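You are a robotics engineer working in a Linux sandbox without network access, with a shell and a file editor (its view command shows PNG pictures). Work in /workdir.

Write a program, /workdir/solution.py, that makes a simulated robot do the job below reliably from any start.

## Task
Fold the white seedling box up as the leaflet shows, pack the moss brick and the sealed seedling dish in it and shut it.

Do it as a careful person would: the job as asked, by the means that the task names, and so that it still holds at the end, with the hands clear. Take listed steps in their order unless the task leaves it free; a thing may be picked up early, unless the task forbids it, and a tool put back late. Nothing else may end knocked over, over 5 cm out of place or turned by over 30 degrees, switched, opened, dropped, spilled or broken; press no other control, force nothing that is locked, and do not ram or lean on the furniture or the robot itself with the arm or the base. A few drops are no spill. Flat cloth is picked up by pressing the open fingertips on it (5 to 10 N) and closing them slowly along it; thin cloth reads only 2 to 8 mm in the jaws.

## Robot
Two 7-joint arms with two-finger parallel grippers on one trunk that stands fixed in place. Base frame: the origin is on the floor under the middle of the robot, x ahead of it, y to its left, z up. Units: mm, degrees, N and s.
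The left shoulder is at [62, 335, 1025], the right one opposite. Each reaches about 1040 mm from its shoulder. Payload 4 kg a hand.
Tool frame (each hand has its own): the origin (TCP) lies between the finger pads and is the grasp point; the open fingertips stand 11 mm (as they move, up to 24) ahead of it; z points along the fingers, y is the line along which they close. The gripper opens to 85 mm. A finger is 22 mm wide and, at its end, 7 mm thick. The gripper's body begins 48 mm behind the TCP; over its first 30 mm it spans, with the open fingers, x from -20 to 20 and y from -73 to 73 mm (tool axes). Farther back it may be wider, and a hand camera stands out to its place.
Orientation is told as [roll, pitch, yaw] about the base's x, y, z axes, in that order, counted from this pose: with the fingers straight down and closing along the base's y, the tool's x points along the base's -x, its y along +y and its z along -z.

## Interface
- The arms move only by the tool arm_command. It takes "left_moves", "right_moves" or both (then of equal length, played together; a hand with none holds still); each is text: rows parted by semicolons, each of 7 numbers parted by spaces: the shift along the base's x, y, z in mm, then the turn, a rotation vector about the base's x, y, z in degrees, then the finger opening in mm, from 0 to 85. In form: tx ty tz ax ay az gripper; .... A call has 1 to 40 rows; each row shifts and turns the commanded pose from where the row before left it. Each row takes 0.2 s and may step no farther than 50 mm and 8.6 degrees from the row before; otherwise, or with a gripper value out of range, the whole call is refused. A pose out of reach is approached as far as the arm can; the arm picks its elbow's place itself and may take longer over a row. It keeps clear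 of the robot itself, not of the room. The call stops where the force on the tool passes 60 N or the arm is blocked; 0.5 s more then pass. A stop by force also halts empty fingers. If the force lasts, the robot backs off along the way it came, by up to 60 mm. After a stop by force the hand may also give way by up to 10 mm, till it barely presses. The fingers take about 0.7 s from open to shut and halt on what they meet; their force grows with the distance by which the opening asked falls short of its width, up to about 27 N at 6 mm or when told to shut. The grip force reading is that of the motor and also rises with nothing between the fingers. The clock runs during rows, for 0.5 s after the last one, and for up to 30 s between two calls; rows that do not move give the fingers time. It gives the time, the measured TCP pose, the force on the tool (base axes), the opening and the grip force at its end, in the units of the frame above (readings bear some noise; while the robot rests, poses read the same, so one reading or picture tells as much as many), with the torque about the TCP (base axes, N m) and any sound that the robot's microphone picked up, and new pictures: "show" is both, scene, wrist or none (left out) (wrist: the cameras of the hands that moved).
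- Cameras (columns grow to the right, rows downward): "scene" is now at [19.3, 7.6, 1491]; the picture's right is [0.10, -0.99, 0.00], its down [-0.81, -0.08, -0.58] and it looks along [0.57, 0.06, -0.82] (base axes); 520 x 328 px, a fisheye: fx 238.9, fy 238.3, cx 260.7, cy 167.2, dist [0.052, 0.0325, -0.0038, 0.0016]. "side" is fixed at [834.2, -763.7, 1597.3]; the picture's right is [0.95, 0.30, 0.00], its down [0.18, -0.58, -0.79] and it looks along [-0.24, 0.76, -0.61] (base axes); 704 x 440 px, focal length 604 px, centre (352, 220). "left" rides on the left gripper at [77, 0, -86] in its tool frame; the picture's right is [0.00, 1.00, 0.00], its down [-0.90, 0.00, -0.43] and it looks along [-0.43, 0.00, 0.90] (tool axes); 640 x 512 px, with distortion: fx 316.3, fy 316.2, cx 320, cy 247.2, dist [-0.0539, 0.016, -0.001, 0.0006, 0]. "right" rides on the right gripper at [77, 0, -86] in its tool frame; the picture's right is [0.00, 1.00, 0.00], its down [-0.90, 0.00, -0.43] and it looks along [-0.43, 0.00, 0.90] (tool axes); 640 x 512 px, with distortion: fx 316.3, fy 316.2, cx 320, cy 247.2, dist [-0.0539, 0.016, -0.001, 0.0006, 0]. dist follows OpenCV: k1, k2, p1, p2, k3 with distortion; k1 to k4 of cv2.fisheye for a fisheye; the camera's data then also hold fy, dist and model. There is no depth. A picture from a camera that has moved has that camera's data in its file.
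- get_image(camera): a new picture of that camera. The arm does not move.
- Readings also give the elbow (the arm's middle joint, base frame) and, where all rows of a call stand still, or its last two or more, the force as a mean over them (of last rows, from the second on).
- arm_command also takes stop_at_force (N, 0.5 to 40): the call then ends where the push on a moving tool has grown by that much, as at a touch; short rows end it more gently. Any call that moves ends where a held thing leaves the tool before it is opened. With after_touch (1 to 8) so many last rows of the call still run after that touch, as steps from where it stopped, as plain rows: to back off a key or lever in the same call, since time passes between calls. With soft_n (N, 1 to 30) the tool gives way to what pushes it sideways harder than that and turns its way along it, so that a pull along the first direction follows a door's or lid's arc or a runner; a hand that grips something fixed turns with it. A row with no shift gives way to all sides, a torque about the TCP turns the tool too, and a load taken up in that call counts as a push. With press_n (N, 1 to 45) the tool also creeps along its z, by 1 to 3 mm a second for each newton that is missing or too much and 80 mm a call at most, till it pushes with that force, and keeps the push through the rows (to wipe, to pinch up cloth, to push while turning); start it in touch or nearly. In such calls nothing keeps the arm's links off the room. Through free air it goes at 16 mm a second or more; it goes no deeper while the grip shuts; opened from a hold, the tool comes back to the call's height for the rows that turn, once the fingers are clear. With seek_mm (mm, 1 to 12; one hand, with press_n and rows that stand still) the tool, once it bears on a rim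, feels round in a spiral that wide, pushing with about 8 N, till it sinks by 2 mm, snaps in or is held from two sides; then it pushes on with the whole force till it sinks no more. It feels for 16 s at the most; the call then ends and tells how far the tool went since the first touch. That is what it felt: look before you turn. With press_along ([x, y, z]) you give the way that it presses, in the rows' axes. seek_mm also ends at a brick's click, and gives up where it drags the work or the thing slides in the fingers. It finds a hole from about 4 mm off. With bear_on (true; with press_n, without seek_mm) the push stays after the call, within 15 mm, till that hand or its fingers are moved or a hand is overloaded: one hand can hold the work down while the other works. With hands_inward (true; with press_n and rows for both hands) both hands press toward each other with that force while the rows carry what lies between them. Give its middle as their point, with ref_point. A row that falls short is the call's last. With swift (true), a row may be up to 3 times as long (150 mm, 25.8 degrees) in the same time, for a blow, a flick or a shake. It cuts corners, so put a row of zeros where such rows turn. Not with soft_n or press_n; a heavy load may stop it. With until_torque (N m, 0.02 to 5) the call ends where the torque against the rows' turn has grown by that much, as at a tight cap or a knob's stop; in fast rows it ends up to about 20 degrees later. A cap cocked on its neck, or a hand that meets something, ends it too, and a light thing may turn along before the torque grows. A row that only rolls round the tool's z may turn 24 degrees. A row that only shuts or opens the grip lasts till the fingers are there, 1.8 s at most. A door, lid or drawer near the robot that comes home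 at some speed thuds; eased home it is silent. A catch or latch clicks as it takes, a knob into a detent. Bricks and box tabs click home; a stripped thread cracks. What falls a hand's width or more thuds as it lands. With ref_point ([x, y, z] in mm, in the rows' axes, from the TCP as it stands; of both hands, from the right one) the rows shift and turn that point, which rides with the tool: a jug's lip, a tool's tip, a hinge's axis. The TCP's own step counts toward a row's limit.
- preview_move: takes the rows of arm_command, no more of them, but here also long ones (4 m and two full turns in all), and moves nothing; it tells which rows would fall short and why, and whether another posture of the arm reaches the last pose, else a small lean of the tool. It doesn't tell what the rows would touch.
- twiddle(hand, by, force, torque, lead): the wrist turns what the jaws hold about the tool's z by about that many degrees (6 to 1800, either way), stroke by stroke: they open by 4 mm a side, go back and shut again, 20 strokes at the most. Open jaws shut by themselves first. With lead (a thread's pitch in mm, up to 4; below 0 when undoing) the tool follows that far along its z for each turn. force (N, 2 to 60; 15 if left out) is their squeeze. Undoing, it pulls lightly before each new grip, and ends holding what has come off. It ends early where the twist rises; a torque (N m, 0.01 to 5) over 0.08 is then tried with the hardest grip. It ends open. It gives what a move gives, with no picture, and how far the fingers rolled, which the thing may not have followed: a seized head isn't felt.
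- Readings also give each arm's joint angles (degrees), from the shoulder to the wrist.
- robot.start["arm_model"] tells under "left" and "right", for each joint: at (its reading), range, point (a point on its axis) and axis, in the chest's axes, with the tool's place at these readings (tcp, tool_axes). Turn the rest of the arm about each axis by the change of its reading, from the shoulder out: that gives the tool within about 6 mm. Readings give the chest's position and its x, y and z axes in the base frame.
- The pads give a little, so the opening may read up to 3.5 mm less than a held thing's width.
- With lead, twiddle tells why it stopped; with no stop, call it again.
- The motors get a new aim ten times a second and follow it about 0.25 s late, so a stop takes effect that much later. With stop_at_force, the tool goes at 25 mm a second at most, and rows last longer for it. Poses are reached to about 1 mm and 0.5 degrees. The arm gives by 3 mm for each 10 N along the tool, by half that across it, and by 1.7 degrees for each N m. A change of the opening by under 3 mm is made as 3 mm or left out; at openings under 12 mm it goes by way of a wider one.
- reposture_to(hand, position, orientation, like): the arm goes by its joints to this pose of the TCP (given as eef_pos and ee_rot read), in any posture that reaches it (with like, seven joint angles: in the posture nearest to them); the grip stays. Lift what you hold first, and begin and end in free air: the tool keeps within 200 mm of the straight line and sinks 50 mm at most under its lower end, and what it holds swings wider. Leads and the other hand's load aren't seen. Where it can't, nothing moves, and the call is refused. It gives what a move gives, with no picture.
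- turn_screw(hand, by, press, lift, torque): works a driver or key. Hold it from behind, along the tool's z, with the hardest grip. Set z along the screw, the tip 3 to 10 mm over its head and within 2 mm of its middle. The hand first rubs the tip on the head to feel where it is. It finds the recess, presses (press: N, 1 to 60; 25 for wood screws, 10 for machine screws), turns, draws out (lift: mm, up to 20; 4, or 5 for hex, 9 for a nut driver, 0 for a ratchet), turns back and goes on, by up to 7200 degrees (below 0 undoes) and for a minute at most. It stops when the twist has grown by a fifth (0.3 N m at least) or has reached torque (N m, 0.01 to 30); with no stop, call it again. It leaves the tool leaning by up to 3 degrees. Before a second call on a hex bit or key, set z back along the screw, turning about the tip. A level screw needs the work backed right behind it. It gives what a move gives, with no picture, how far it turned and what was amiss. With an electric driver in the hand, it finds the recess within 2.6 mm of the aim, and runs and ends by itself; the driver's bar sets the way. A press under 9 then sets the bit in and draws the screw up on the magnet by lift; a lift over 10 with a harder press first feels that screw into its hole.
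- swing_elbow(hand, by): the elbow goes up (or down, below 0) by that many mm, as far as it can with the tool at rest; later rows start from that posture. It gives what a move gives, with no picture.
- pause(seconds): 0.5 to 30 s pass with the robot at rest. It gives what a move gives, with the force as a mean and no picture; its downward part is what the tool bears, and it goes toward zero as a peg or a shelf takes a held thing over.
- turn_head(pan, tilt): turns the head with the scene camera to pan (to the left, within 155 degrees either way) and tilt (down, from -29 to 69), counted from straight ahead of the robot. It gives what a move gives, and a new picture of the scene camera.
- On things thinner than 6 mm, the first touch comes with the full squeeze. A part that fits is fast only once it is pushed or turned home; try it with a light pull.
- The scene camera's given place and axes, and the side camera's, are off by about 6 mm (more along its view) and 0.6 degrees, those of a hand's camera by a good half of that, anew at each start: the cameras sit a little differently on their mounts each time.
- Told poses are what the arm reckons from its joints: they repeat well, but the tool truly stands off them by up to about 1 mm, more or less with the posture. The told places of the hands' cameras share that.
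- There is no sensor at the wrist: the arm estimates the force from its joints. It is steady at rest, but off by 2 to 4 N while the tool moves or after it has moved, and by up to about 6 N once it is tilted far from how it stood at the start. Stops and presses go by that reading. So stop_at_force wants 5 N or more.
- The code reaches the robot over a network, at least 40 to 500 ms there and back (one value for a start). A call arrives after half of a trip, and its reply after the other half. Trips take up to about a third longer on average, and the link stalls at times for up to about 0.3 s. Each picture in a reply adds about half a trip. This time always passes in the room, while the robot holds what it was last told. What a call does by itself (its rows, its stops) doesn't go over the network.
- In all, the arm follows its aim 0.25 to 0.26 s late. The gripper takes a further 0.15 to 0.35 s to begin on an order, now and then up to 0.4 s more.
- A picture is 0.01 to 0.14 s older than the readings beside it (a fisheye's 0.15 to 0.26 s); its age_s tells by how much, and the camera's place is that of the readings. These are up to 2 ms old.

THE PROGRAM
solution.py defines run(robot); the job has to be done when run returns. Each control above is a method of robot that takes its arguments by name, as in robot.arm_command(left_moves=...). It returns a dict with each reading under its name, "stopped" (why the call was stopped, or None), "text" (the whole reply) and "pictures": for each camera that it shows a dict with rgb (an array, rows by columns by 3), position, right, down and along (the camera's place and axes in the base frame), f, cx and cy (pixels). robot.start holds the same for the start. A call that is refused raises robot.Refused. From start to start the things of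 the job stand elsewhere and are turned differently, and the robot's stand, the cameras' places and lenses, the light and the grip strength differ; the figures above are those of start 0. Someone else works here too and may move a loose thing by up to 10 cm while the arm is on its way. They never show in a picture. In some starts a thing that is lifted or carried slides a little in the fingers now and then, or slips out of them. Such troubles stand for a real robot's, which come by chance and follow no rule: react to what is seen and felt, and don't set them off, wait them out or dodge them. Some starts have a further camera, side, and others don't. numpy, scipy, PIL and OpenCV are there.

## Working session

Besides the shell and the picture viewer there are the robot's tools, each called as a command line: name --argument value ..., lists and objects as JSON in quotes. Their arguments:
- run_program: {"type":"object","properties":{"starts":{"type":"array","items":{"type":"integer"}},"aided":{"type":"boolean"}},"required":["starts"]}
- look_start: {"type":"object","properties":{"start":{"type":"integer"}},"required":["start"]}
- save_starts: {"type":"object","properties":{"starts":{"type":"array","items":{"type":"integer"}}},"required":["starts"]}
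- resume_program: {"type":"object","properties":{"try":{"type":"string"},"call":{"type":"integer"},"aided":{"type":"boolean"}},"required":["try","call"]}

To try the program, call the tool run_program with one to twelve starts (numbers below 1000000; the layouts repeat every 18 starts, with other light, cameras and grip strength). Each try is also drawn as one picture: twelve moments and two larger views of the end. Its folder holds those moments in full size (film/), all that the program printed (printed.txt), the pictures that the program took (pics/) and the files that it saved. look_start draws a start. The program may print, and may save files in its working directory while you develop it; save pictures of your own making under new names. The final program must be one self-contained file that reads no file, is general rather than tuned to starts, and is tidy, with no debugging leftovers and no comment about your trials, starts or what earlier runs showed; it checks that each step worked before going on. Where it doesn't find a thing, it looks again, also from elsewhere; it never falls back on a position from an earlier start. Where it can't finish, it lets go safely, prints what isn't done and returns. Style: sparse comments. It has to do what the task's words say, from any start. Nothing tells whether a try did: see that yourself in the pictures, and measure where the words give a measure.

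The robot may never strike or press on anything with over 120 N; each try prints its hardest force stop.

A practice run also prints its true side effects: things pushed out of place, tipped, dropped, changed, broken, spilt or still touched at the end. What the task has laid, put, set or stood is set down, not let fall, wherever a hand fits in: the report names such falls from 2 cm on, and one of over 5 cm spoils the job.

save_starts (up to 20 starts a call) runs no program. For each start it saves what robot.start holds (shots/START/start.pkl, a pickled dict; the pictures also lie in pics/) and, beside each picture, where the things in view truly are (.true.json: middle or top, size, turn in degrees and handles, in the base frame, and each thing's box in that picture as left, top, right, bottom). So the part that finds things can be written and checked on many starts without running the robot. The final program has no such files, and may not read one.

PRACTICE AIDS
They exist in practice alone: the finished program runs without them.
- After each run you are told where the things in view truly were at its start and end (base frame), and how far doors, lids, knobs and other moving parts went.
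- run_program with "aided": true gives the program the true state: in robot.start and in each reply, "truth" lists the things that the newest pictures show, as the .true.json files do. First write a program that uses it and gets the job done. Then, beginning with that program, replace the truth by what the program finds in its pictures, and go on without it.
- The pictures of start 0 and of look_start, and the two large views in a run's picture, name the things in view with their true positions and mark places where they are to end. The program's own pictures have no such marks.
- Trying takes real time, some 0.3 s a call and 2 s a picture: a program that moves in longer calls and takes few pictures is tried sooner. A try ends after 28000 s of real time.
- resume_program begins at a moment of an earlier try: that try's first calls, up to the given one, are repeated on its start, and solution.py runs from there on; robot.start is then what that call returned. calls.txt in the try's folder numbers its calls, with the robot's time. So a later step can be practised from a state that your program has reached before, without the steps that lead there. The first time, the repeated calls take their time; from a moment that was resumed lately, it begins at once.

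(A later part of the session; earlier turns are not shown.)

```bash
cd /workdir && cat src/d_wbench.py src/e_plan.py
```

```text
# ---------------------------------------------------------------- the table and what is on it

def item_contrasts(item, mean, u, v):
    """How far each part of the item's top differs, as it should, from its neighbour. 1 is clearly."""
    if item is BRICK:
        band = mean((np.abs(u) < 22) & (np.abs(v) < 24))
        for s in (-1, 1):
            beside = mean((np.abs(u) < 22) & (np.abs(s * v - 29) < 5))
            end = mean((np.abs(s * u - 30) < 7.5) & (np.abs(v) < 24))
            around = mean((np.abs(s * u - 36) < 13) & (np.abs(v) < 35) & ((s * u > 37.5) | (np.abs(v) > 24)))
            yield from ((band - beside) @ [3, 0, 0], (band - end) @ [3, 0, 0], (end - around) @ [0, 4, 1])
    else:
        r, sector = np.hypot(u, v), (np.degrees(np.arctan2(v, u)) // 45) % 8
        for k in range(8):
            change = mean((sector == k) & (r > 13) & (r < 25)) - mean((sector == k) & (r > 26) & (r < 36))
            yield change @ [5, 1.5, 0] + np.abs(change[..., 2])


def item_merits(view, item, grid, cell, yaws):
    """Mean and least contrast for each yaw and cell; nan where the view does not show it."""
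    shown = np.float32(view.shows(grid))[..., None]
    tint = np.log(sample(view.rgb, view.pixels(grid)) + 8) @ np.float32([[-1, 0, 0.3], [1, 1, 0.5], [0, -1, 0.2]])
    layers = np.dstack([tint * shown, shown])
    x, y = np.meshgrid(*[np.arange(-56, 57, cell)] * 2, indexing='ij')

    def mean(mask):
        sums = cv2.filter2D(layers, -1, np.float32(mask / mask.sum()), borderType=cv2.BORDER_CONSTANT)
        return np.where(sums[..., 3:] > 0.6, sums[..., :3] / np.maximum(sums[..., 3:], 0.6), np.nan)

    contrasts = np.array([list(item_contrasts(item, mean, c * x + s * y, c * y - s * x)) for c, s in map(cs, yaws)])
    contrasts = 1.5 * np.tanh(contrasts / 1.5)
    return contrasts.mean(1), contrasts.min(1)


def search_item(views, item, centre, reach, cell, yaws=range(0, 180, 12), floor=0, avoid=()):
    """Place, yaw and least contrast of what looks most like the item within `reach` of `centre`."""
    yaws = yaws if item is BRICK else [0]
    line = np.arange(-((reach + 56) // cell), (reach + 56) // cell + 1) * cell
    height = TABLE + floor + ITEM_HEIGHT - (0 if item is BRICK else 3)
    grid = np.dstack([*np.meshgrid(centre[0] + line, centre[1] + line, indexing='ij'), np.full((len(line),) * 2, height)])
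    merits = np.array([item_merits(view, item, grid, cell, yaws) for view in views])
    mean, least = np.nansum(merits, 0) / (np.isfinite(merits).sum(0) + 0.5 * (len(views) > 1) + 1e-6)
    away = np.linalg.norm(grid[..., :2] - centre[:2], axis=2)
    merit = np.where(away <= reach, mean + 0.5 * least - away / 2000, -np.inf)
    for spot in avoid:
        merit[:, np.linalg.norm(grid[..., :2] - spot[:2], axis=2) < 35] = -np.inf
    k, i, j = np.unravel_index(merit.argmax(), merit.shape)
    return np.array([*grid[i, j, :2], yaws[k]]), least[k, i, j]


def item_gap(xy, spots):
    """How far these points are from the nearest of the items."""
    gap = np.full(xy.shape[:-1], 999.0)
    for item, spot in spots.items():
        local = np.abs((xy - spot[:2]) @ spin(spot[2])[:2, :2])
        core, radius = (np.array([item.length, item.width]) / 2 - 4, 4) if item is BRICK else (0, item.width / 2)
        gap = np.minimum(gap, np.linalg.norm(np.maximum(local - core, 0), axis=-1) - radius)
    return gap


def to_cells(xy):
    return (xy - MAP[0, 0, :2]) / CELL


def footprint(box):
    mask = np.zeros(MAP_X.shape, np.uint8)
    for panel, R, t in zip(PANELS.values(), *box.frames()):
        corners = np.array(panel.corners) @ R[:2, :2].T + t[:2]
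        cv2.fillConvexPoly(mask, np.int32(to_cells(corners)[:, ::-1].round()), 1)
    return mask > 0


def best_run(values):
    """Start and end of the stretch with the greatest sum."""
    total = np.r_[0, np.cumsum(values)]
    end = (total - np.minimum.accumulate(total)).argmax()
    return total[:end + 1].argmin(), end


class Bench:
    """The table's edges and what stands on it. Its bare top is where views from different places agree."""

    def __init__(self, views, box, spots):
        shown = np.float32([view.shows(MAP) for view in views])
        logs = np.array([np.log(sample(blur(view.rgb, 1), view.pixels(MAP)) + 10) for view in views])
        agreement = self.agreement(logs.mean(3), shown)
        card = ndimage.binary_dilation(footprint(box), iterations=2)
        self.normals, self.offsets = self.rectangle(np.where(card, 0, agreement - 0.35))
        outside = MAP[..., :2] @ self.normals.T - self.offsets
        bands = [(np.abs(outside[..., k] - 60) < 40) & (np.delete(outside, k, 2).max(2) < 0) & ~card for k in range(4)]
        brinks = self.normals[:, 0] < [0.3 if np.sum(agreement[band] - 0.14) <= 0 else -0.3 for band in bands]
        for k in np.flatnonzero(brinks):
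            self.sharpen(k, logs, shown * ~card)
        outside = MAP[..., :2] @ self.normals.T - self.offsets
        bare = (agreement > 0.6) & (outside.max(2) < 0) & ~card
        tints = np.diff(logs, axis=3)
        odd = [np.linalg.norm(tint - np.median(tint[bare & (seen > 0)], 0), axis=2) > 0.12 for tint, seen in zip(tints, shown)]
        odd = ((odd * shown).sum(0) > 0.65 * shown.sum(0)) & (agreement < 0.7) & (outside.max(2) < -4)
        raised = ndimage.binary_opening((agreement < 0.2) & (outside.max(2) < -20), np.ones((5, 5)))
        things = ndimage.binary_opening((odd | raised) & ~card, np.ones((3, 3))) & (item_gap(MAP[..., :2], spots) > 16)
        self.room = np.float32(CELL * ndimage.distance_transform_edt(~things & (outside[..., ~brinks] < 0).all(2)))

    def sharpen(self, k, logs, shown):
        """Move one edge onto the line nearby at which all views change colour."""
        normal, along = self.normals[k].copy(), self.normals[(k + 1) % 4]
        ends = -self.offsets[(k + 3) % 4], self.offsets[(k + 1) % 4]
        centre = normal * self.offsets[k] + along * np.mean(ends)
        run = np.arange(ends[0], ends[1], CELL) - np.mean(ends)
        shifts, best = np.arange(-35, 36, 2), -np.inf
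        for turn in np.arange(-4, 4.1, 0.5):
            n, t = spin(turn)[:2, :2] @ normal, spin(turn)[:2, :2] @ along
            cells = to_cells(centre + shifts[:, None, None] * n + run[:, None] * t)[..., ::-1]
            change = np.array([sample(log, cells + 0.7 * n[::-1]) - sample(log, cells - 0.7 * n[::-1]) for log in logs])
            weight = np.array([sample(seen, cells) for seen in shown])
            merit = (np.minimum(np.linalg.norm(change, axis=3), 0.25) * weight).sum((0, 2)) / (weight.sum((0, 2)) + 1)
            if merit.max() > best:
                best, self.normals[k], self.offsets[k] = merit.max(), n, centre @ n + shifts[merit.argmax()]

    @staticmethod
    def agreement(greys, shown):
        slopes = np.array([np.dstack(np.gradient(blur(grey, 0.7) - blur(grey, 2))) for grey in greys])
        power = (slopes ** 2).sum(3)
        slopes *= (shown / np.sqrt(power + 0.3 * np.array([blur(p, 1.5) for p in power]) + 1e-8))[..., None]
        own = (slopes ** 2).sum((0, 3))
        return blur((slopes.sum(0) ** 2).sum(2) - own, 1.5) / (blur(own * np.maximum(shown.sum(0) - 1, 0), 1.5) + 0.5)

    @staticmethod
    def rectangle(merit):
        best = (-np.inf,)
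        for angle in range(0, 90, 2):
            axes = spin(angle)[:2, :2].T
            bins = np.round(MAP[..., :2] @ axes.T / CELL).astype(int).reshape(-1, 2)
            low = bins.min(0)
            turned_map = np.zeros(bins.max(0) - low + 1)
            np.add.at(turned_map, tuple((bins - low).T), merit.ravel())
            peak = np.unravel_index(blur(turned_map, 12).argmax(), turned_map.shape)
            across = (max(0, peak[1] - 20), peak[1] + 20)
            for _ in range(3):
                along = best_run(turned_map[:, slice(*across)].sum(1))
                across = best_run(turned_map[slice(*along)].sum(0))
            start, end = (np.array([along, across]).T + low - 0.5) * CELL
            total = turned_map[slice(*along), slice(*across)].sum()
            if total > best[0]:
                best = total, np.vstack([axes, -axes]), np.r_[end, -start]
        return best[1:]

    def inset(self, xy):
        """How far these points are inside the table's edges."""
        return (self.offsets - xy @ self.normals.T).min(-1)

    def clearance(self, xy):
        """How far these points are from the other things on the table."""
        return sample(self.room, to_cells(xy)[..., ::-1])


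# ---------------------------------------------------------------- where on the table to work

# For each step, the farthest poses of hands a and b: u, v, z, azimuth, lean toward u, lean toward v.
REACH = {
    'sides': [((135, 0, 60, 0, 0, 0), (-35, 0, 7, 180, -22, 0)), ((60, 0, 30, 0, 20, 0), (-35, 0, 90, 180, -22, 0)),
              ((125, -97, 18, 0, 10, 0), (-40, 0, 7, 180, -25, 0)), ((60, 90, 10, 0, 10, 0), (-40, 0, 7, 180, -25, 0))],
    'front': [((0, -150, 0, 90, 0, 0), (0, 5, 90, 90, 0, 30)), ((0, -175, 15, 90, 0, -20), (0, 5, 7, 90, 0, 30)),
              ((0, -60, 60, 90, 0, -20), (0, 5, 7, 90, 0, 30))],
    'roll': [((110, 10, 25, 0, 15, 0), (-74, 64, 90, 90, 0, 12)), ((25, -160, 30, 0, 8, -18), (-40, 64, 35, 90, 0, 12)),
             ((25, -35, 40, 0, 8, 15), (-40, 64, 35, 90, 0, 12)), ((45, -61, 17, 0, 22, 0), (-40, -60, 44, 90, -20, 0))],
    'back': [((0, -80, 30, 90, 0, -20), (0, 103, 90, 90, 0, 36)), ((0, 96, 133, 90, 0, -20), (0, 103, 7, 90, 0, 36))],
    'wings': [((125, 180, 60, 0, 0, 0), (-35, 180, 90, 180, -25, 0)), ((60, 180, 10, 0, 10, 0), (-35, 180, 7, 180, -25, 0))],
    'flap': [((32, 155, 7, 0, 30, 0), (-18, 275, 60, 90, 0, 0)), ((32, 155, 90, 0, 30, 0), (-18, 230, 20, 90, 0, 12))],
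    'shut': [((86, -40, 26, 270, 0, -25), (-45, 220, 130, 90, 0, 6)), ((86, -35, 26, 270, 0, -25), (-45, -20, 120, 90, 0, 6)),
             ((35, -50, 120, 270, 10, -10), (0, 67, 32, 90, 0, 12)), ((20, -50, 42, 270, 0, 0), (0, 67, 32, 90, 0, 12))],
}
BOTH_WAYS = 'sides', 'wings'

# The steps of a stage; then, on the +u side, points that need the table, that like it, and that need room.
Stage = namedtuple('Stage', 'steps props rests sweep')
TRAY = Stage(('sides', 'front', 'roll'), [(65, -60), (65, 60), (20, -110)], [(135, 0), (0, -155), (60, -110)],
             [(150, 0), (138, 97), (138, -97), (0, -185)])
LID_FOLDS = Stage(('back', 'wings', 'flap'), [(46, 0), (50, 75), (50, 190)], [(122, 180), (0, 268)],
                  [(142, 180), (18, 325), (0, -95)])
CLOSING = Stage(('shut',), [(75, -50), (65, 55)], [(86, -66), (86, 66)], [(118, -45), (50, 100), (85, 150), (60, 210)])


def laid_out(places, points):
    """The table positions of points given in the frames of these places."""
    (c, s), (u, v) = cs(places[:, 2:]), np.array(points, float).T
    return np.stack([places[:, :1] + c * u - s * v, places[:, 1:2] + s * u + c * v], -1)


def mirrored(points):
    return [(s * u, v) for u, v in points for s in (-1, 1)]


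class Grasp:
    """Where the two fingertips go that slide the box: on the blank's middle, or on the tray's floor."""

    def __init__(self, flat):
        self.flat = flat
        self.centre, self.apart, self.R = ((0, 54), 55, tool(35, 19)) if flat else ((0, 0), 46, tool(0, 19))

    def stroke(self, start, goal, shares):
        """The places of the box, and of the line between the fingertips, on the way."""
        first, last = laid_out(np.array([start, goal]), [self.centre])[:, 0]
        turn = goal[2] - start[2]
        centres = np.c_[first + np.outer(shares, last - first), start[2] + turn * shares]
        places = np.c_[laid_out(centres, [np.negative(self.centre)])[:, 0], centres[:, 2]]
        return places, np.c_[centres[:, :2], -90 + turn * (shares - 0.5)] if self.flat else centres


class Planner:
    def __init__(self, arms, eyes):
        self.arms, self.eyes = arms, eyes

    def effort(self, pairs, a, places):
        """How hard these poses are for the two arms at each place."""
        w, worst = Frame((0, 0, 0), a), 0
        turns = Rotation.from_rotvec(np.outer(places[:, 2], Z), degrees=True).as_matrix()
        for pair in pairs:
            strain, limbs = 0, []
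            for h, spec in zip((w.a, w.b), pair):
                p, R, _ = w(*spec[:3], tool(*spec[3:]))
                p, R = turns @ p + places * [1, 1, 0], turns @ R
                wrist, elbow, _, _ = self.arms.linkage[h].posture(p, R)
                strain = strain + self.arms.linkage[h].strain(p, R)
                limbs.append(np.concatenate([np.linspace((p + 2 * wrist) / 3, wrist, 2), np.linspace(wrist, elbow, 5)[1:4]]))
            gap = np.linalg.norm(limbs[0][:, None] - limbs[1], axis=-1).min((0, 1))
            worst = np.maximum(worst, strain + excess(-gap, -150, 35))
        return worst

    def role(self, step):
        """The hand that had better be `a` in this step."""
        return min(SIDE, key=lambda a: self.effort(REACH[step], a, self.eyes.box.place[None])[0])

    def outline(self):
        """Points along the low edges of the box, in its own frame."""
        R, t = Box((0, 0, 0), self.eyes.box.angle).frames()
        points = (np.einsum('nij,nj->ni', R[EDGE_PANEL], EDGE_POINT) + t[EDGE_PANEL])[::4]
        return points[points[:, 2] < TABLE + 30, :2]

    def crowding(self, places, points):
        xy = laid_out(places, points)
        gap = np.minimum(self.eyes.bench.clearance(xy), item_gap(xy, self.eyes.loose) + 4)
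        return excess(-gap.min(1), -24, 16) + excess(-gap, -5, 3).sum(1)

    def overhang(self, places, points, margin, scale):
        return excess(-self.eyes.bench.inset(laid_out(places, points)).min(1), -margin, scale)

    def cost(self, stage, places):
        cost = self.overhang(places, mirrored(stage.props), 22, 18)
        cost += np.minimum(self.overhang(places, mirrored(stage.rests), 15, 50), 0.5)
        held = cost < max(6, cost.min() + 1)
        cost[~held] += 1000
        cost[held] += self.crowding(places[held], np.vstack([mirrored(stage.sweep), self.outline()]))
        for step in stage.steps:
            efforts = [self.effort(REACH[step], a, places[held]) for a in SIDE]
            cost[held] += np.max(efforts, 0) if step in BOTH_WAYS else np.min(efforts, 0)
        return cost

    def strokes(self, grasp, start, goal):
        """The way in strokes of at most 65 degrees, and its worst moment."""
        count = int(abs(goal[2] - start[2]) // 65) + 1
        stops = grasp.stroke(start, goal, np.linspace(0, 1, count + 1))[0]
        ways = [grasp.stroke(*ends, np.linspace(0, 1, 12)) for ends in zip(stops, stops[1:])]
        places, lines = np.concatenate(ways, 1)
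        tips = (grasp.apart, 0, 0, *tool_angles(grasp.R)), (-grasp.apart, 0, 0, 180 - tool_angles(grasp.R)[0], -19, 0)
        crowding = self.crowding(places, self.outline())
        trouble = (np.maximum(crowding - crowding[0], 0) + self.overhang(lines, mirrored([(grasp.apart, 0)]), 18, 10)
                   + self.overhang(places, [(0, 50)], 50, 20) + 0.5 * self.effort([tips], 'right', lines))
        return list(stops[1:]), trouble.max()

    def plan(self, stage, grasp, slack):
        """The places to slide the box to, one after the other; none if it lies well enough."""
        start = self.eyes.box.place
        grid = np.mgrid[280:620:10, -340:340:10, -140:-30:5].reshape(3, -1).T.astype(float)
        cost = self.cost(stage, grid)
        now = self.cost(stage, start[None])[0]
        cost += np.hypot(*(grid - start)[:, :2].T) / 600 + np.abs(wrap(grid[:, 2] - start[2])) / 200
        best = (now - slack, [])
        for k in np.argsort(cost)[:400:8]:
            turn = wrap(grid[k, 2] - start[2])
            for goal in [np.r_[grid[k, :2], start[2] + t] for t in (turn, turn - 360 * np.sign(turn)) if abs(t) < 250]:
                if cost[k] < best[0]:
                    way, trouble = self.strokes(grasp, start, goal)
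                    best = min(best, (cost[k] + trouble + 0.1 * len(way), way), key=lambda option: option[0])
        return best[1]
```

```bash
cd /workdir && cat src/f_steps.py src/f_zpack.py src/x_dev.py; cat dev/sv.py dev/mock.py
```

```text
# ---------------------------------------------------------------- folding

TIP_CORNERS = np.array([[x, s * y, z] for x in (-11, 11) for s in (-1, 1) for y, z in ((7, 0), (13, -6))], float)


def first_corner(R, normal):
    """The corner of the shut fingertips that first meets a face with this normal."""
    return TIP_CORNERS[np.argmin(TIP_CORNERS @ R.T @ normal)]


def front_point(front, top, inner, along, off=1.5):
    """(v, z) of a point on the outside of the inner front wall."""
    v, z = -HALF_V, CARD / 2
    for angle, length in ((front, WALL), (front + top, RIDGE), (front + top + inner, along)):
        c, s = cs(angle)
        v, z = v - length * c, z + length * s
    return v - off * s, z - off * c


def lid_point(*parts):
    """(v, z) of a point on the outside of the lid or its flap, from (angle, length) of each panel."""
    v, z, total = HALF_V, CARD / 2, 0
    for angle, length in parts:
        total += angle
        c, s = cs(total)
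        v, z = v + length * c, z + length * s
    return np.array([v + CARD / 2 * s, z - CARD / 2 * c])


class Folder:
    """The folds, each written for hand `a` on the +u side of a mirrored frame."""

    def __init__(self, arms, eyes):
        self.arms, self.eyes = arms, eyes

    @property
    def box(self):
        return self.eyes.box

    def frame(self, a):
        return Frame(self.box.place, a)

    def look(self, a, *hands, **expected):
        self.eyes.look(hands or SIDE, {name.replace('_', ' '): angle for name, angle in expected.items()})
        return self.frame(a)

    def home(self, a, v=30, height=150):
        w = self.frame(a)
        self.arms.travel({w.a: w(135, v, height, tool(0, 10)), w.b: w(-135, v, height, tool(180, -10))}, height - 30)
        for h in SIDE:
            self.arms.mind_elbow(h)

    def hold(self, h, pose, force):
        """Come down on the card, feeling for anything in the way, and keep it pressed to the table."""
        self.arms.move(h, pose._replace(p=np.r_[pose.p[:2], self.arms.aim[h].p[2]]))
        if self.arms.move(h, pose, stop_at_force=12) and self.arms.measured(h).p[2] > pose.p[2] + 6:
            raise Trouble('something is under the holding hand')
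        self.arms.bear(h, force)

    def pinned(self, a, *hands):
        """The frame of a box that is held; it must still be where the holding hand expected it."""
        before = self.box.place.copy()
        w = self.look(a, *hands)
        if np.hypot(*(self.box.place - before)[:2]) > 9 or abs(wrap(self.box.place[2] - before[2])) > 6:
            raise Trouble('the box has been moved')
        return w

    def let_go(self, h, rise=85):
        g = min(85, self.arms.aim[h].g + 8)
        self.arms.free(h, self.arms.shifted(h, 15 * Z, g), self.arms.shifted(h, rise * Z, g))

    def crease(self, h, at, width, start, end):
        """Raise a flat panel by its edge, then bend it to `end`. at(r, z, lean): r runs out from the fold."""
        arms = self.arms
        if start < 22:
            arms.move(h, at(width + 8, 70), at(width + 5, 8), at(width + 3.5, -2))
            arc = [at(3.5 + width * cs(t)[0], width * cs(t)[1]) for t in range(8, 49, 8)]
            inward = unit(at(0, 0).p - at(10, 0).p)
            arms.move(h, *[at(width + 3.5, -2)] * 6, *arc, press_n=15, press_along=inward.tolist())
            arms.free(h, at(width + 12, 26))
        else:
            arms.move(h, at(width + 12, 70))

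        def against(t):
            c, s = cs(t)
            if t <= 90:
                return at((width - 3 * c) * c + 1.5 * s, width * s - 11, max(0, t - 50) / 4)
            r = width - 11
            return at(r * c + 1.5 * s, 1.5 + r * s - 1.5 * c, np.clip(min((t - 50) / 4, (170 - t) / 2), 0, 20))

        arms.move(h, at(width + 8, 2), *map(against, range(20, end, 10)), against(end), against(end))
        back = [against(t) for t in (150, 120, 100, 85) if t < end]
        arms.free(h, *back, at(15 if end > 160 else 40, 35, 15), at(40, 90, 10))

    def fold_side(self, a):
        w = self.frame(a)
        holder = tool(180, -22)
        self.arms.travel({w.a: w(150, 0, 100, tool(0)), w.b: w(-35, 0, 90, holder, 50, OUTER)}, 85)
        w = self.look(a)
        self.hold(w.b, w(-35, 0, 7, holder, 50, OUTER), 36)
        w = self.pinned(a, a)
        self.crease(a, lambda r, z, lean=0: w(HALF_U + r, 0, z, tool(0, lean), 0, INNER),
                    WALL, self.box.angle[a + ' side'], 141)
        self.let_go(w.b)
        self.eyes.look([a], {a + ' side': 68})

    def fold_ears(self, a):
        arms, w = self.arms, self.frame(a)
        holder, R = tool(180, -25), tool(0, 10)
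        arms.travel({w.a: w(125, 0, 100, R), w.b: w(-40, 0, 90, holder, 20, OUTER)}, 85)
        w = self.look(a)
        self.hold(w.b, w(-40, 0, 7, holder, 20, OUTER), 36)
        w = self.pinned(a, a)
        for end, name in ((-1, a + ' front ear'), (1, a + ' back ear')):
            if self.box.angle[name] > 84:
                continue
            sweep = [(125, 97, 18), (90, 97, 14), (65, 90, 10), (50, 65, 9), (50, 42, 9), (58, 26, 9),
                     (67, 18, 9), (73, 16, 9), (73, 16, 9), (48, 14, 12), (44, 14, 30), (44, 14, 80)]
            arms.free(a, w(125, end * 97, 80, R), *[w(u, end * v, z, R) for u, v, z in sweep])
        arms.move(a, w(110, 0, 100, R))
        self.let_go(w.b)
        self.eyes.look([a], {a + ' front ear': 90, a + ' back ear': 90})

    def raise_front(self, a):
        """Pry the inner wall off the table, then lift the front wall by it."""
        arms, w = self.arms, self.frame(a)
        holder = tool(90, 0, 30)

        def at(v, z, lean=0):
            return w(0, v, z, tool(90, 0, -lean), 0, OUTER)

        arms.travel({w.a: at(-165, 100), w.b: w(0, 5, 100, holder, 44, OUTER)}, 90)
        w = self.look(a)
        self.hold(w.b, w(0, 5, 7, holder, 44, OUTER), 42)
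        w = self.pinned(a)
        if self.box.angle['inner'] < 18:
            arms.move(a, at(-162, 8), at(-158, -1.5), at(-152, -1.5), at(-143, -1.5))
            was = 0
            for angles, dip in (((0, 0, 0, 4, 10, 18, 26), 5), ((32, 38, 44, 50, 52), 32)):
                arc = [w.way(0, -39 * (cs(t)[0] - cs(was)[0]), 39 * (cs(t)[1] - cs(was)[1])) for t in angles]
                arms.move(a, *[arms.shifted(a, by) for by in arc], press_n=18,
                          press_along=w.way(0, cs(dip)[0], -cs(dip)[1]).tolist())
                was = angles[-1]
            arms.free(a, at(-156, 36), at(-180, 36))
            self.eyes.look([a], {'inner': 22})

        rest = self.box.angle['inner']
        bent = 1.4 * rest + 6

        def lift(front, top, inner, back=0):
            if front + top + inner < 70:
                v, z = front_point(front, top, inner, INNER_WALL, 0) + 9 * np.array([cs(20)[1], -cs(20)[0]])
            else:
                v, z = front_point(front, top, inner, 31)
            return at(v - back, max(z, 8.5), 20)

        for q in [(0, 1, rest, 12), (0, 1, rest), (10, 5, bent - 3), *[(t, 7, bent) for t in (22, 34, 46, 58, 70, 80)],
                  (55, 4, rest + 6), (35, 2, rest, 10)]:
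            arms.move(a, lift(*q))
            self.note('lift', a)
        arms.free(a, at(-150, 110, 10))
        self.let_go(w.b, 90)
        self.eyes.look(SIDE, {'front': 33, 'inner': 30, 'top': 4})

    def hold_ears(self, a):
        """Stand both sides up and keep them so by pressing on the back ears."""
        arms, w = self.arms, self.frame(a)

        def on_ear(side, up):
            c, s = cs(side)
            return w(46 - (HALF_U + 33 * c - 41 * s), 64, CARD / 2 + 33 * s + 41 * c + up, tool(90, 0, 12), 85)

        def on_side(u, z):
            return w(u, 10, z, tool(0, 15), 0, INNER)

        arms.travel({w.a: on_side(125, 100), w.b: on_ear(63, 55)}, 95)
        w = self.look(a)
        start = self.box.angle[w.b + ' side']
        arms.play({w.b: [on_ear(start, up) for up in (40, 10, -3)], w.a: [on_side(120, 80), on_side(120, 25), on_side(106, 25)]})
        arms.play({w.b: [on_ear(side, -3) for side in np.linspace(start, 90, 5)[1:]],
                   w.a: [on_side(u, 25) for u in (98, 93, 88, 85)]})
        arms.bear(w.b, 32)
        arms.free(a, on_side(110, 30), on_side(120, 100))

    def roll_front(self, a):
        """Roll the front wall over the ears, squeeze it flat and press its tabs into the slots."""
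        arms = self.arms
        self.hold_ears(a)
        w = self.frame(a)
        arms.travel({a: w(50, -120, 110, tool(0, 12))}, 90)
        self.eyes.look([a], {'left side': 91, 'right side': 91, 'front': 22})
        w = self.frame(a)

        def finger(v, z, back=0, g=0, u=25, out=8):
            return w(u, v, z, tool(0, out, back), g)

        def wipe(top, inner, along, back, deep):
            c, s = cs(90 + top + inner)
            normal, R = np.array([0, -s, -c]), tool(0, 8, back)
            return finger(*front_point(90, top, inner, along, CARD / 2 - deep - R @ first_corner(R, normal) @ normal), back)

        # The finger always slides outward along the card: sliding inward bends the wrong crease.
        arms.move(a, finger(-165, 90, -10), finger(-160, 30, -18), finger(-138, 34, -18), finger(-118, 42, -15),
                  finger(-98, 50, -9), finger(-82, 56, -3))
        self.note('roll', a)
        for q in [(5, 22, 9, 0, 1), (13, 37, 12, 2, 4), (27, 39, 15, 6, 4.5), (41, 39, 18, 10, 4), (55, 39, 21, 13, 3.5),
                  (69, 39, 24, 15, 3.5), (83, 39, 27, 15, 3.5), (96, 41, 30, 15, 4)]:
            arms.move(a, wipe(*q))
            self.note('roll', a)
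        for q in [(-41, 44, 10, 0), (-48, 48, 10, 14), (-55, 49, 10, 24), (-61, 50, 10, 32), (-61, 38, 3, 30),
                  (-60, 34, 0, 19), (-60, 27, 0, 16), (-61, 21, 0, 13, 35, 15), (-61.5, 17, 0, 13, 45, 22)]:
            arms.move(a, finger(*q), finger(*q))
            self.note('straddle', a)
        arms.grip(a, 0)
        self.note('squeezed', a)
        if not 6 < arms.width(a) < 12:
            raise Trouble('the front wall is not between the fingers')
        self.let_go(w.b, 55)
        R = tool(90, -20)
        arms.free(w.b, w(-40, 40, 95, tool(90, -15, 8)), w(-40, -60, 75, R), w(-40, -60, 54, R))
        arms.move(a, arms.shifted(a, -3 * Z))
        for force in (25, 45):
            arms.bear(w.b, force)
            self.note('press', w.b)
        arms.grip(a, 26)
        self.note('open', w.b)
        arms.free(w.b, arms.shifted(w.b, 50 * Z))
        arms.free(a, arms.shifted(a, w.way(20, 0, 75)))
        self.eyes.look(SIDE, {'front': 89, 'top': 85, 'inner': 95})

    def raise_back(self, a):
        """Hold the back wall down and tip the tray up against it."""
        arms, w = self.arms, self.frame(a)
        holder, R = tool(90, 0, 36), tool(90, 0, -20)

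        def on_front(angle, far=131, high=30):
            c, s = cs(angle)
            return w(0, HALF_V - far * c + high * s, CARD / 2 + far * s + high * c, R, 0, OUTER)

        arms.travel({w.a: on_front(0, 150, 100), w.b: w(0, 103, 90, holder, 40, OUTER)}, 90)
        w = self.look(a)
        self.hold(w.b, w(0, 103, 7, holder, 40, OUTER), 30)
        w = self.pinned(a)
        arms.free(a, on_front(0, 150, 70), on_front(0, 145), *[on_front(t) for t in range(0, 91, 5)], on_front(90),
                  *[on_front(t, 134) for t in (80, 70, 60, 50, 42)], on_front(40, 175))
        self.box.tipped = True
        self.let_go(w.b, 110)
        self.eyes.look(SIDE, {'back': 37})

    def fold_wing(self, a):
        w = self.frame(a)
        holder = tool(180, -25)
        self.arms.travel({w.a: w(140, 180, 100, tool(0)), w.b: w(-35, 180, 90, holder, 30, OUTER)}, 85)
        w = self.look(a)
        self.hold(w.b, w(-35, 180, 7, holder, 30, OUTER), 36)
        w = self.pinned(a, a)
        self.crease(a, lambda r, z, lean=0: w(LID_U + r, 180, z, tool(0, lean), 0, INNER),
                    WING, self.box.angle[a + ' wing'], 185)
        self.let_go(w.b)
        self.eyes.look([a], {a + ' wing': 91})

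    def fold_flap(self, a):
        """Only a light crease: the flap's spring is what keeps the lid shut."""
        w = self.frame(a)
        holder = tool(0, 30)
        self.arms.travel({w.b: w(-30, 270, 100, tool(90)), w.a: w(32, 155, 90, holder, 20, OUTER)}, 85)
        w = self.look(a)
        self.hold(w.a, w(32, 155, 7, holder, 20, OUTER), 36)
        w = self.pinned(a, w.b)
        self.crease(w.b, lambda r, z, lean=0: w(-18, FLAP_FOLD + r, z, tool(90, 0, lean), 0, INNER),
                    FLAP, self.box.angle['flap'], 100)
        self.arms.travel({w.b: w(-110, 220, 110, tool(135))})
        self.let_go(w.a)
        self.eyes.look(SIDE, {'flap': 47})

    def set_tray_down(self, h):
        arms, w = self.arms, self.frame(h)
        R = tool(90)
        arms.travel({h: w(0, 60, 160, R)}, 150)
        arms.move(h, w(0, 28, 60, R))
        arms.move(h, w(0, 28, 5, R), step=6)
        self.box.tipped = False
        arms.free(h, w(0, 0, 140, R))

    def shut_lid(self, a):
        arms, w = self.arms, self.frame(a)
        b, upright = w.b, tool(90, 0, 6)

        def on_side(out, g):
            return w(HALF_U, -35 - out * cs(25)[1], 26 + out * cs(25)[0], tool(270, 0, -25), g)

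        def behind(back, lid, along=110, shift=(0, 0)):
            return w(-45, *lid_point((back, WALL), (lid, along)) + shift, upright, 0, INNER)

        def on_corner(lid):
            return behind(90, lid, 124.2, (-9, -0.5))

        def on_flap(lid, flap, up=0):
            v, z = lid_point((90, WALL), (lid, LID), (flap, 20))
            return w(35, v, z + up, tool(270, 10, -10), 0, INNER)

        def backstop(v, z):
            return w(0, v, z, tool(90, 0, 12), 80, INNER)

        arms.travel({a: on_side(90, 30), b: w(-60, 215, 190, upright)}, 170)
        w = self.look(a)
        arms.move(a, on_side(0, 30))
        arms.grip(a, 0)
        arms.move(a, arms.shifted(a, -4 * Z))
        start = self.box.angle['back']
        arms.move(b, behind(start, 0, 124, (20, 70)), behind(start, 0, 124, (20, -14)),
                  *[behind(t, 0, 124, (0, -14)) for t in np.linspace(start, 87, 8)],
                  *[behind(90, t) for t in range(0, 39, 6)], behind(90, 37, 117), behind(90, 38, 125), on_corner(38), on_corner(38))
        self.note('seated', b)
        arms.grip(a, 20)
        arms.free(a, on_side(40, 20), w(150, -100, 110, tool(270, 0, -25)))
        arms.move(b, on_corner(44), on_corner(50))
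        self.note('50', b)
        arms.move(a, w(120, -90, 150, tool(270, 5, -14)), on_flap(50, 47, 25), on_flap(51, 58))
        self.note('taken', a)
        arms.move(b, arms.shifted(b, w.way(0, 5, 20)), w(-45, 60, 140, tool(90, 0, 12), 80),
                  backstop(90, 80), backstop(78, 32), backstop(67.5, 32))
        self.note('backstop', b)
        for q in [(56, 72), (62, 84), (68, 96), (72, 104), (76, 104), (78, 103)]:
            arms.move(a, on_flap(*q))
            self.note('tuck', a)
        arms.move(a, arms.shifted(a, w.way(0, -8, 1)))
        arms.move(a, arms.shifted(a, w.way(0, -4, 30)), w(20, -45, 80, tool(270)))
        self.note('off', a)
        if arms.move(a, w(20, -45, 42, tool(270)), stop_at_force=25) and arms.tip(a)[2] > TABLE + 50:
            raise Trouble('the flap is not inside the front wall')
        self.note('down', a)
        arms.play({a: [w(20, -45, 60, tool(270)), w(20, -65, 130, tool(270))], b: [backstop(90, 40), backstop(100, 130)]})
        self.eyes.look(SIDE, {'back': 88, 'lid': 92, 'flap': 87})

    def slide(self, goal, flat):
        """Press on the card with a fingertip of each hand and carry it over the table."""
        arms, start = self.arms, self.box.place
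        turn = wrap(goal[2] - start[2])
        centre, azimuth, apart = (54 * Y, 35, 55) if flat else (0 * Y, 0, 46)
        line = -90 - turn / 2 if flat else start[2]
        first = np.r_[start[:2] + (spin(start[2]) @ centre)[:2], line]
        last = np.r_[goal[:2] + (spin(goal[2]) @ centre)[:2], line + turn]
        R = tool(azimuth, 19)
        corner = first_corner(R, Z) * [1, azimuth > 0, 1]

        def both(t, z):
            return {h: Frame(first + (last - first) * t, h)(apart, 0, z, R, 0, corner) for h in SIDE}

        arms.travel(both(0, 90), 85)
        self.look('right')
        depth = {}
        for h in SIDE:
            arms.move(h, both(0, 20)[h])
            if not arms.move(h, both(0, -8)[h], stop_at_force=6):
                raise Trouble('no table under the card')
            depth[h] = arms.measured(h).p[2] - both(0, 0)[h].p[2] - 2.5
            self.note('touch %.1f' % (depth[h] + 2.5), h)
        n = int(max(np.hypot(*(last - first)[:2]) / 9, abs(turn) / 4)) + 1
        arms.play({h: [both(t, depth[h])[h] for t in (0, *np.linspace(0, 1, n + 1), 1)] for h in SIDE})
        for h in SIDE:
            self.note('slid', h)
        arms.play({h: [both(1, 20)[h], both(1, 100)[h]] for h in SIDE})
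        for h in SIDE:
            arms.settle(h)
        self.box.place = np.array(goal, float)
        self.look('right')



# ---------------------------------------------------------------- packing

class Packer:
    def __init__(self, arms, eyes):
        self.arms, self.eyes = arms, eyes

    @staticmethod
    def grasp(item, xy, azimuth, lean, rise=0):
        """The pose with the ends of the pads on the item, whose foot is `rise` over the table."""
        R = spin(azimuth) @ tool(0, lean)
        pads = np.array([xy[0], xy[1], TABLE + rise + 11 + abs(lean) / 12])
        return Pose(pads - (finger_reach(item.width) - 6) * R[:, 2], R, item.width + 22)

    def slot(self, item):
        place = self.eyes.box.place
        return place[:2] + (spin(place[2]) @ [item.slot, 2, 0])[:2]

    def choose(self, item, spot):
        """The hand, its azimuths at the item and in the tray, and its lean."""
        best, yaw = (np.inf,), self.eyes.box.place[2]
        for h in SIDE:
            strain = self.arms.linkage[h].strain
            for lean in (0, 10, -10, 20, -20, 30, -30):
                cost, there = min((strain(*self.grasp(item, self.slot(item), az, lean)[:2]), az) for az in (yaw, yaw + 180))
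                for here in spot[2] + np.arange(0, 360, 180 if item is BRICK else 15):
                    p, R, _ = self.grasp(item, spot, here, lean)
                    total = (cost + max(strain(p, R), strain(p + 90 * Z, R)) + (lean / 30) ** 2 + 0.2 * (lean > 0)
                             + 0.1 * abs(wrap(there - here)) / 90 + self.crowding(item, spot, here))
                    best = min(best, (total, h, here, there, lean))
        return best[1:]

    def crowding(self, item, spot, azimuth):
        return 0

    def carry(self, item):
        arms, eyes = self.arms, self.eyes
        spot = eyes.spots[item]
        h, here, there, lean = self.choose(item, spot)
        print(item.name, h, here, there, lean)
        arms.park('left' if h == 'right' else 'right')
        arms.travel({h: self.grasp(item, spot, here, lean, 90)}, 170)
        arms.mind_elbow(h)
        seen = eyes.find(item, h)
        if item is BRICK:
            here += wrap(seen[2] - here, 180)
        at = self.grasp(item, seen, here, lean)
        arms.free(h, at._replace(p=at.p + 90 * Z), at._replace(p=at.p + 25 * Z))
        if arms.move(h, at, stop_at_force=10):
            raise Trouble('a finger has come down on something')
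        arms.grip(h, item.width - 7)
        print(' grip', arms.width(h), arms.reply[h + '_gripper_force'])
        if abs(arms.width(h) - item.width + 1) > 4:
            raise Trouble('the %s is not in the hand' % item.name)
        g, box, goal = arms.aim[h].g, Frame(eyes.box.place), self.slot(item)
        u, v, _ = box.local(at.p)
        gate = box.origin + box.way(np.sign(u) * 165, 0, 0) if v > -60 and abs(u) > 120 else None
        stops = [(seen[:2], 30), *([(gate[:2], 45)] if gate is not None else []), (goal, 58)]
        roll = [arms.linkage[h].posture(*self.grasp(item, xy, az, lean)[:2])[3] for xy, az in ((seen, here), (goal, there))]
        turn = SIDE[h] * (roll[1] - roll[0])
        turn += wrap(there - here - turn)
        path = [self.grasp(item, stops[0][0], here, lean, 30)]
        for k, ((a, za), (b, zb)) in enumerate(zip(stops, stops[1:])):
            for t in (0.25, 0.5, 0.75, 1):
                share = (k + t) / (len(stops) - 1)
                path.append(self.grasp(item, a + (b - a) * t, here + turn * share, lean, min(58, za + (zb - za) * 2.5 * t)))
        path.append(self.grasp(item, goal, there, lean, 14))
        arms.move(h, *[q._replace(g=g) for q in path], step=25, carrying=True)
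        print(' carried', arms.width(h), arms.force(h))
        print(' touch', arms.move(h, self.grasp(item, goal, there, lean, -1)._replace(g=g), stop_at_force=6, carrying=True), arms.tip(h)[2] - TABLE)
        arms.grip(h, item.width + 10)
        arms.free(h, arms.shifted(h, 110 * Z))
        print(' in box', box.local(np.r_[eyes.find(item, h)[:2], 0])[:2])

# ---- dev only
import pickle
np.set_printoptions(precision=1, suppress=True, linewidth=200)
TN = {'back wall': 'back', 'front wall': 'front', 'inner wall': 'inner', 'wall top': 'top', 'lid flap': 'flap', 'left lid wing': 'left wing', 'right lid wing': 'right wing'}
def sh(k): return ''.join(x[0] for x in k.split()) if ' ' in k else k[:3].upper()
class Tap:
    """Wraps the robot: keeps truth and logs."""
    def __init__(s, robot):
        s._r, s.start, s.Refused = robot, robot.start, robot.Refused
        s.T, s.was, s.log, s.n, s.fresh = {}, {}, [], 0, set()
        s.take(robot.start)
    def take(s, r):
        for t in r.get('truth') or []:
            k = t['name'].replace('white seedling box', '').strip(); k = TN.get(k, k)
            s.T[k] = t; s.fresh.add(k)
    def __getattr__(s, name):
        f = getattr(s._r, name)
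        def call(**kw):
            r = f(**kw); s.n += 1
            s.take(r)
            if r.get('stopped') and 'as much as' not in r['stopped']: print('  STOP', s.n, r['stopped'][:90])
            for l in r['text'].split('\n'):
                if 'short by' in l or any(x in l.lower() for x in ('sound', 'click', 'thud', 'heard')): print('  !!', s.n, l[:170])
            return r
        return call
    def state(s):
        T = s.T
        ang = {k: t['now'] for k, t in T.items() if 'now' in t}
        b = T['']; yaw = b['yaw']; tipped = b['tilt'] > 12
        if tipped:
            k, d = ('lid', 107.5) if 'lid' in s.fresh else ('back', 66.5)
            c = np.array(T[k]['pivot'], float) - spin(yaw) @ [0, d, 0]
        else: c = b['centre']
        return np.array([c[0], c[1], yaw], float), tipped, ang
    def changes(s):
        pl, tp, ang = s.state()
        out = ' '.join('%s %.0f' % (sh(k), a) for k, a in sorted(ang.items()) if abs(a - s.was.get(k, 0)) > 1.9)
        s.was.update({k: a for k, a in ang.items() if abs(a - s.was.get(k, 0)) > 1.9})
        if np.abs(pl - s.was.get('pl', 0)).max() > 1.1: out = '@%.0f,%.0f,%.0f ' % tuple(pl) + out; s.was['pl'] = pl
        return out
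    def wide(s):
        s.fresh = set()
        s.get_image(camera='side' if 'side' in s.start['pictures'] else 'scene')
class TrueEyes:
    def __init__(s, tap, arms):
        s.tap, s.arms = tap, arms
        if '' not in tap.T: tap.wide()
        pl, tp, ang = tap.state(); s.box = Box(pl); s.box.tipped = tp; s.box.angle.update(ang)
    def look(s, hands, expected):
        s.tap.fresh = set()
        pics = {h: s.tap.get_image(camera=h)['pictures'][h] for h in hands}
        if not s.tap.fresh >= {''} | set(expected): s.tap.wide()
        pl, tp, ang = s.tap.state()
        rec = dict(prior=(s.box.place.copy(), s.box.tipped, dict(s.box.angle)), expected=expected, true=(pl, tp, ang), fresh=s.tap.fresh,
                   things={k: t for k, t in s.tap.T.items() if 'now' not in t}, aim={h: tuple(s.arms.measured(h)) for h in SIDE}, n=s.tap.n,
                   pics={h: {**p, 'rgb': cv2.imencode('.png', p['rgb'])[1]} for h, p in pics.items()})
        with open('looks.pkl', 'ab') as f: pickle.dump(rec, f)
        s.box.place, s.box.tipped = pl, tp; s.box.angle.update(ang)
        c = s.tap.changes()
        if c: print(' look', s.tap.n, c)
    @property
    def spots(s):
        if not {'moss brick', 'sealed seedling dish'} <= set(s.tap.T): s.tap.wide()
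        return {i: np.array([*s.tap.T[k]['centre'][:2], s.tap.T[k]['yaw']]) for i, k in ((BRICK, 'moss brick'), (DISH, 'sealed seedling dish'))}
    def find(s, item, h):
        s.look([h], {})
        return s.spots[item]
VERBOSE = [0]
def note(self, what, h, edge=MIDDLE):
    if not VERBOSE[0]: return
    w = self.frame('right'); tap = self.arms.robot
    if VERBOSE[0] > 1: tap.wide()
    print('  ', tap.n, what, h[0], w.local(self.arms.tip(h, edge)), w.axes.T @ self.arms.force(h), 'g', self.arms.width(h), tap.changes() if VERBOSE[0] > 1 else '')
Folder.note = note
def dev(robot, g=None):
    tap = Tap(robot); arms = Arms(tap)
    for h in SIDE:
        if arms.aim[h].g < 2: arms.aim[h] = arms.aim[h]._replace(g=0)
    return Folder(arms, TrueEyes(tap, arms))
def away(F):
    F.arms.robot.turn_head(pan=150, tilt=-20)
import pickle,cv2,numpy as np,glob,re
def survey(n):
    f=sorted(glob.glob(f'/workdir/runs/*_start{n}/survey.pkl'))[-1]
    P=pickle.load(open(f,'rb'))
    for p in P: p['rgb']=cv2.imdecode(p['rgb'],1)
    return P
def recs(f):
    with open(f,'rb') as f:
        while True:
            try: yield pickle.load(f)
            except EOFError: return
def sheet(ims,cols,w,name):
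    ims=[cv2.resize(i,(w,int(w*ims[-1].shape[0]/ims[-1].shape[1])),interpolation=cv2.INTER_AREA) for i in ims]
    ims=[np.dstack([i]*3) if i.ndim==2 else i for i in ims]
    while len(ims)%cols: ims.append(ims[0]*0)
    cv2.imwrite('/workdir/tmp/'+name,np.vstack([np.hstack(ims[i:i+cols]) for i in range(0,len(ims),cols)])[:,:,::-1])
def lib():
    import types
    src=''.join(open(f).read() for f in sorted(glob.glob('/workdir/src/[a-g]_*.py')))
    open('/workdir/tmp/lib_all.py','w').write(src)
    import sys; sys.path.insert(0,'/workdir/tmp'); import lib_all; return lib_all
TRUE={0:(496,175,-43),1:(604,85,77),2:(450,-210,-100),3:(434,136,-75),4:(535,-4,-8),5:(435,-34,-76),6:(493,127,106),7:(413,76,-58),8:(419,98,-78),9:(417,98,-89),10:(423,139,-52),11:(498,238,-63),12:(451,204,-21),13:(478,129,-78),14:(516,142,-24),15:(420,136,-107),16:(383,-232,-115),17:(589,48,-42)}
SURV=[19,20,22,24,7,29,12,33,16]
def arms_of(M,n):
    class R: pass
    r=R(); r.start=pickle.load(open(f'/workdir/shots/{n%18}/start.pkl','rb')); return M.Arms(r)
def survey_views(M,n):
    A=arms_of(M,n); V=[]
    for p in survey(n):
        S=[]
        for h in M.SIDE:
            sh,e,w=np.c_[A.linkage[h].forward(p['joints'][h])[2][1::2],[60,60,55]]
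            S+=[M.hand_spheres(M.Pose(*p['hands'][h])),np.linspace(sh,e,7),np.linspace(e,w,6)]
        V.append(M.View(p['name'],p,np.vstack(S)))
    return V
def draw(M,view,box,s=1,reach=1.5):
    im=cv2.resize(view.picture['rgb'],None,fx=s,fy=s,interpolation=cv2.INTER_CUBIC)
    e=M.edges_in(view,box)
    if len(e.pixels):
        q,f=view.edge_near(e.pixels,e.outward,max(1.5,reach*view.scale(M.middle(box))))
        for p,ok in zip(e.pixels,f): cv2.circle(im,tuple(np.round(((p+.5)*s-.5)*16).astype(int)),22,(0,200,0) if ok else (255,0,0),-1,cv2.LINE_AA,4)
    return im
np.set_printoptions(precision=2,suppress=True,linewidth=200)
def calibrated(M,n):
    V=survey_views(M,n); f=f'/workdir/tmp/cal{n}.pkl'
    import os
    if not os.path.exists(f):
        mounts={k:np.zeros(6) for k in ('left','right','scene')}
        b=M.refine(V[:1]+V[3:],M.Box(TRUE[n%18]),mounts,(14,8,4,2)); pickle.dump((mounts,b.place),open(f,'wb'))
    mounts,pl=pickle.load(open(f,'rb'))
    for v in V: v.remount(mounts[v.name])
    return V,M.Box(pl)
def up(im): return np.ascontiguousarray(im[::-1,::-1])
import sys, pickle, json, glob, runpy, numpy as np
from scipy.spatial.transform import Rotation as Rot
n=int(sys.argv[1]) if len(sys.argv)>1 else 13
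M=runpy.run_path('/workdir/solution.py')
class Robot:
    class Refused(Exception): pass
    def __init__(s):
        s.start=pickle.load(open(f'/workdir/shots/{n}/start.pkl','rb'))
        s.start['truth']=[t for f in glob.glob(f'/workdir/shots/{n}/pics/*.true.json') for t in json.load(open(f))['things']]
        s.r=dict(s.start); s.A=M['Arms'](s); s.rows=0
    def upd(s,h,p,R,g):
        s.r[h+'_eef_pos']=list(p); s.r[h+'_ee_rot']=list(Rot.from_matrix(R@M['RPY_ZERO']).as_euler('xyz',degrees=True))
        if g is not None: s.r[h+'_grip_width']=max(g,9.2) if g<1 and p[2]<800 else g
        _,_,st,roll=s.A.linkage[h].posture(p,R)
        s.r[h+'_joint angles']=list(s.r[h+'_joint angles'][:6])+[roll]
        if st>720 or abs(roll)>170: print('  mock:',h,'stretch %.0f roll %.0f'%(st,roll),p.round())
    def arm_command(s,**kw):
        for h in ('left','right'):
            if h+'_moves' in kw:
                rows=np.array([[float(x) for x in r.split()] for r in kw[h+'_moves'].split(';')])
                assert len(rows)<=40 and np.linalg.norm(rows[:,:3],axis=1).max()<=50 and np.linalg.norm(rows[:,3:6],axis=1).max()<=8.6 and 0<=rows[:,6].min() and rows[:,6].max()<=85
                p=np.array(s.r[h+'_eef_pos']); R=Rot.from_euler('xyz',s.r[h+'_ee_rot'],degrees=True).as_matrix()@M['RPY_ZERO']
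                for r in rows: p=p+r[:3]; R=Rot.from_rotvec(r[3:6],degrees=True).as_matrix()@R
                s.upd(h,p,R,rows[-1,6])
        json.dumps(kw); s.r['clock']+=0.2*len(rows)+0.5
        return dict(s.r)
    def __getattr__(s,k): return lambda **kw: (json.dumps(kw),dict(s.r))[1]
import os; os.chdir('/tmp')
M['run'](Robot())
```

```bash
cd /workdir && tail -32 solution.py; cat tmp/pl.py; ls runs | tail -25; ls tmp; ls runs/064_start13 runs/064_start13/film | head -40
```

```text
def note(self, what, h, edge=MIDDLE):
    if not VERBOSE[0]: return
    w = self.frame('right'); tap = self.arms.robot
    if VERBOSE[0] > 1: tap.wide()
    print('  ', tap.n, what, h[0], w.local(self.arms.tip(h, edge)), w.axes.T @ self.arms.force(h), 'g', self.arms.width(h), tap.changes() if VERBOSE[0] > 1 else '')
Folder.note = note
def dev(robot, g=None):
    tap = Tap(robot); arms = Arms(tap)
    for h in SIDE:
        if arms.aim[h].g < 2: arms.aim[h] = arms.aim[h]._replace(g=0)
    return Folder(arms, TrueEyes(tap, arms))
def away(F):
    F.arms.robot.turn_head(pan=150, tilt=-20)

def run(robot):
    tap = Tap(robot); A = Arms(tap); out = []
    def snap(c):
        r = tap.get_image(camera=c); p = r['pictures'][c]
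        out.append(dict(p, name=c, rgb=cv2.imencode('.png', p['rgb'])[1], hands={h: tuple(A.measured(h)) for h in SIDE}, joints={h: A.joints(h) for h in SIDE}, things={k: t for k, t in tap.T.items() if 'now' not in t}))
        return r
    A.park(*SIDE)
    r = tap.turn_head(pan=0, tilt=55)
    for c in ('scene', 'left', 'right'): r2 = snap(c)
    pl = tap.state()[0]
    target = np.r_[pl[:2], TABLE] + spin(pl[2]) @ (40 * Y)
    for h in SIDE:
        for az, d in ((-70, 420), (20, 320), (110, 320)):
            A.travel({h: A.viewpoint(h, target, SIDE[h] * az, d)}, 150)
            snap(h)
        A.park(h)
    pickle.dump(out, open('survey.pkl', 'wb'))
    print(A.reply['clock'], [round(A.linkage[h].swivel(A.joints(h))) for h in SIDE])
import sys,time; sys.path.insert(0,'/workdir/dev')
from sv import *
import types,os
M=lib(); ims=[]
TR={'left side':89,'right side':89,'front':89,'top':90,'inner':89,'left front ear':89,'right front ear':89,'left back ear':88,'right back ear':88}
for n in SURV:
    V,b=calibrated(M,n); T=V[-1].picture['things']
    if len(sys.argv)>1:
        t0=time.time(); fb,m=M.search_map(V[0],M.Box((480,0,0))); print(n,fb.place-b.place,m,time.time()-t0); continue
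    spots={i:np.r_[T[k]['centre'][:2],T[k]['yaw']] for i,k in ((M.BRICK,'moss brick'),(M.DISH,'sealed seedling dish'))}
    E=types.SimpleNamespace(box=b,bench=M.Bench(V,b,spots),loose=spots); P=M.Planner(arms_of(M,n),E)
    im=cv2.resize(np.clip(M.sample(V[0].rgb,V[0].pixels(M.MAP))*.8,0,255).astype(np.uint8),None,fx=2,fy=2,interpolation=cv2.INTER_CUBIC)
    out=f'{n} '; t0=time.time()
    for st,ang,col in ((M.TRAY,{},(255,0,0)),(M.LID_FOLDS,TR,(0,200,0)),(M.CLOSING,{'back':37,'flap':47,'left wing':91,'right wing':91},(0,0,255))):
        E.box=E.box.but(angle=ang); G=M.Grasp(st is M.TRAY)
        c0=P.cost(st,E.box.place[None])[0]
        way=P.plan(st,G,0.3); tr=0
        if way: tr=P.strokes(G,E.box.place,way[-1])[1]; E.box=E.box.but(np.r_[way[-1][:2],M.wrap(way[-1][2])])
        pl=E.box.place[None]
        out+='| %.1f>%.1f (%d, %.1f) %s '%(min(c0,99),P.cost(st,pl)[0],len(way),tr,pl[0].round())+' '.join('%.1f%s'%((max if s in M.BOTH_WAYS else min)(P.effort(M.REACH[s],a,pl)[0] for a in M.SIDE),'' if s in M.BOTH_WAYS else P.role(s)[0]) for s in st.steps)
        cs_,_=cv2.findContours(cv2.resize(M.footprint(E.box).astype(np.uint8),None,fx=2,fy=2,interpolation=0),cv2.RETR_LIST,cv2.CHAIN_APPROX_NONE); cv2.drawContours(im,cs_,-1,col,1)
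    print(out,'%.1fs'%(time.time()-t0))
    ims.append(up(im)[100:,120:-80])
if ims: sheet(ims,3,440,'a.png')
061_start13
062_start13
063_start13
064_start13
065_start12
065_start16
065_start19
065_start20
065_start22
065_start23
065_start24
065_start27
065_start29
065_start33
065_start35
065_start7
066_start19
067_start12
067_start16
067_start20
067_start22
067_start24
067_start29
067_start33
067_start7
a.png
cal.py
cal12.pkl
cal16.pkl
cal19.pkl
cal20.pkl
cal22.pkl
cal24.pkl
cal29.pkl
cal33.pkl
cal7.pkl
it.py
l0.png
l1.png
l2.png
lay.py
lib_all.py
o.py
pl.py
top.py
top2.py
runs/064_start13:
calls.txt
film
film.png
looks.pkl
pics
printed.txt
solution.py

runs/064_start13/film:
00_74s.png
01_94s.png
02_126s.png
03_149s.png
04_166s.png
05_169s.png
06_173s.png
07_176s.png
08_183s.png
09_188s.png
10_198s.png
11_206s.png
```

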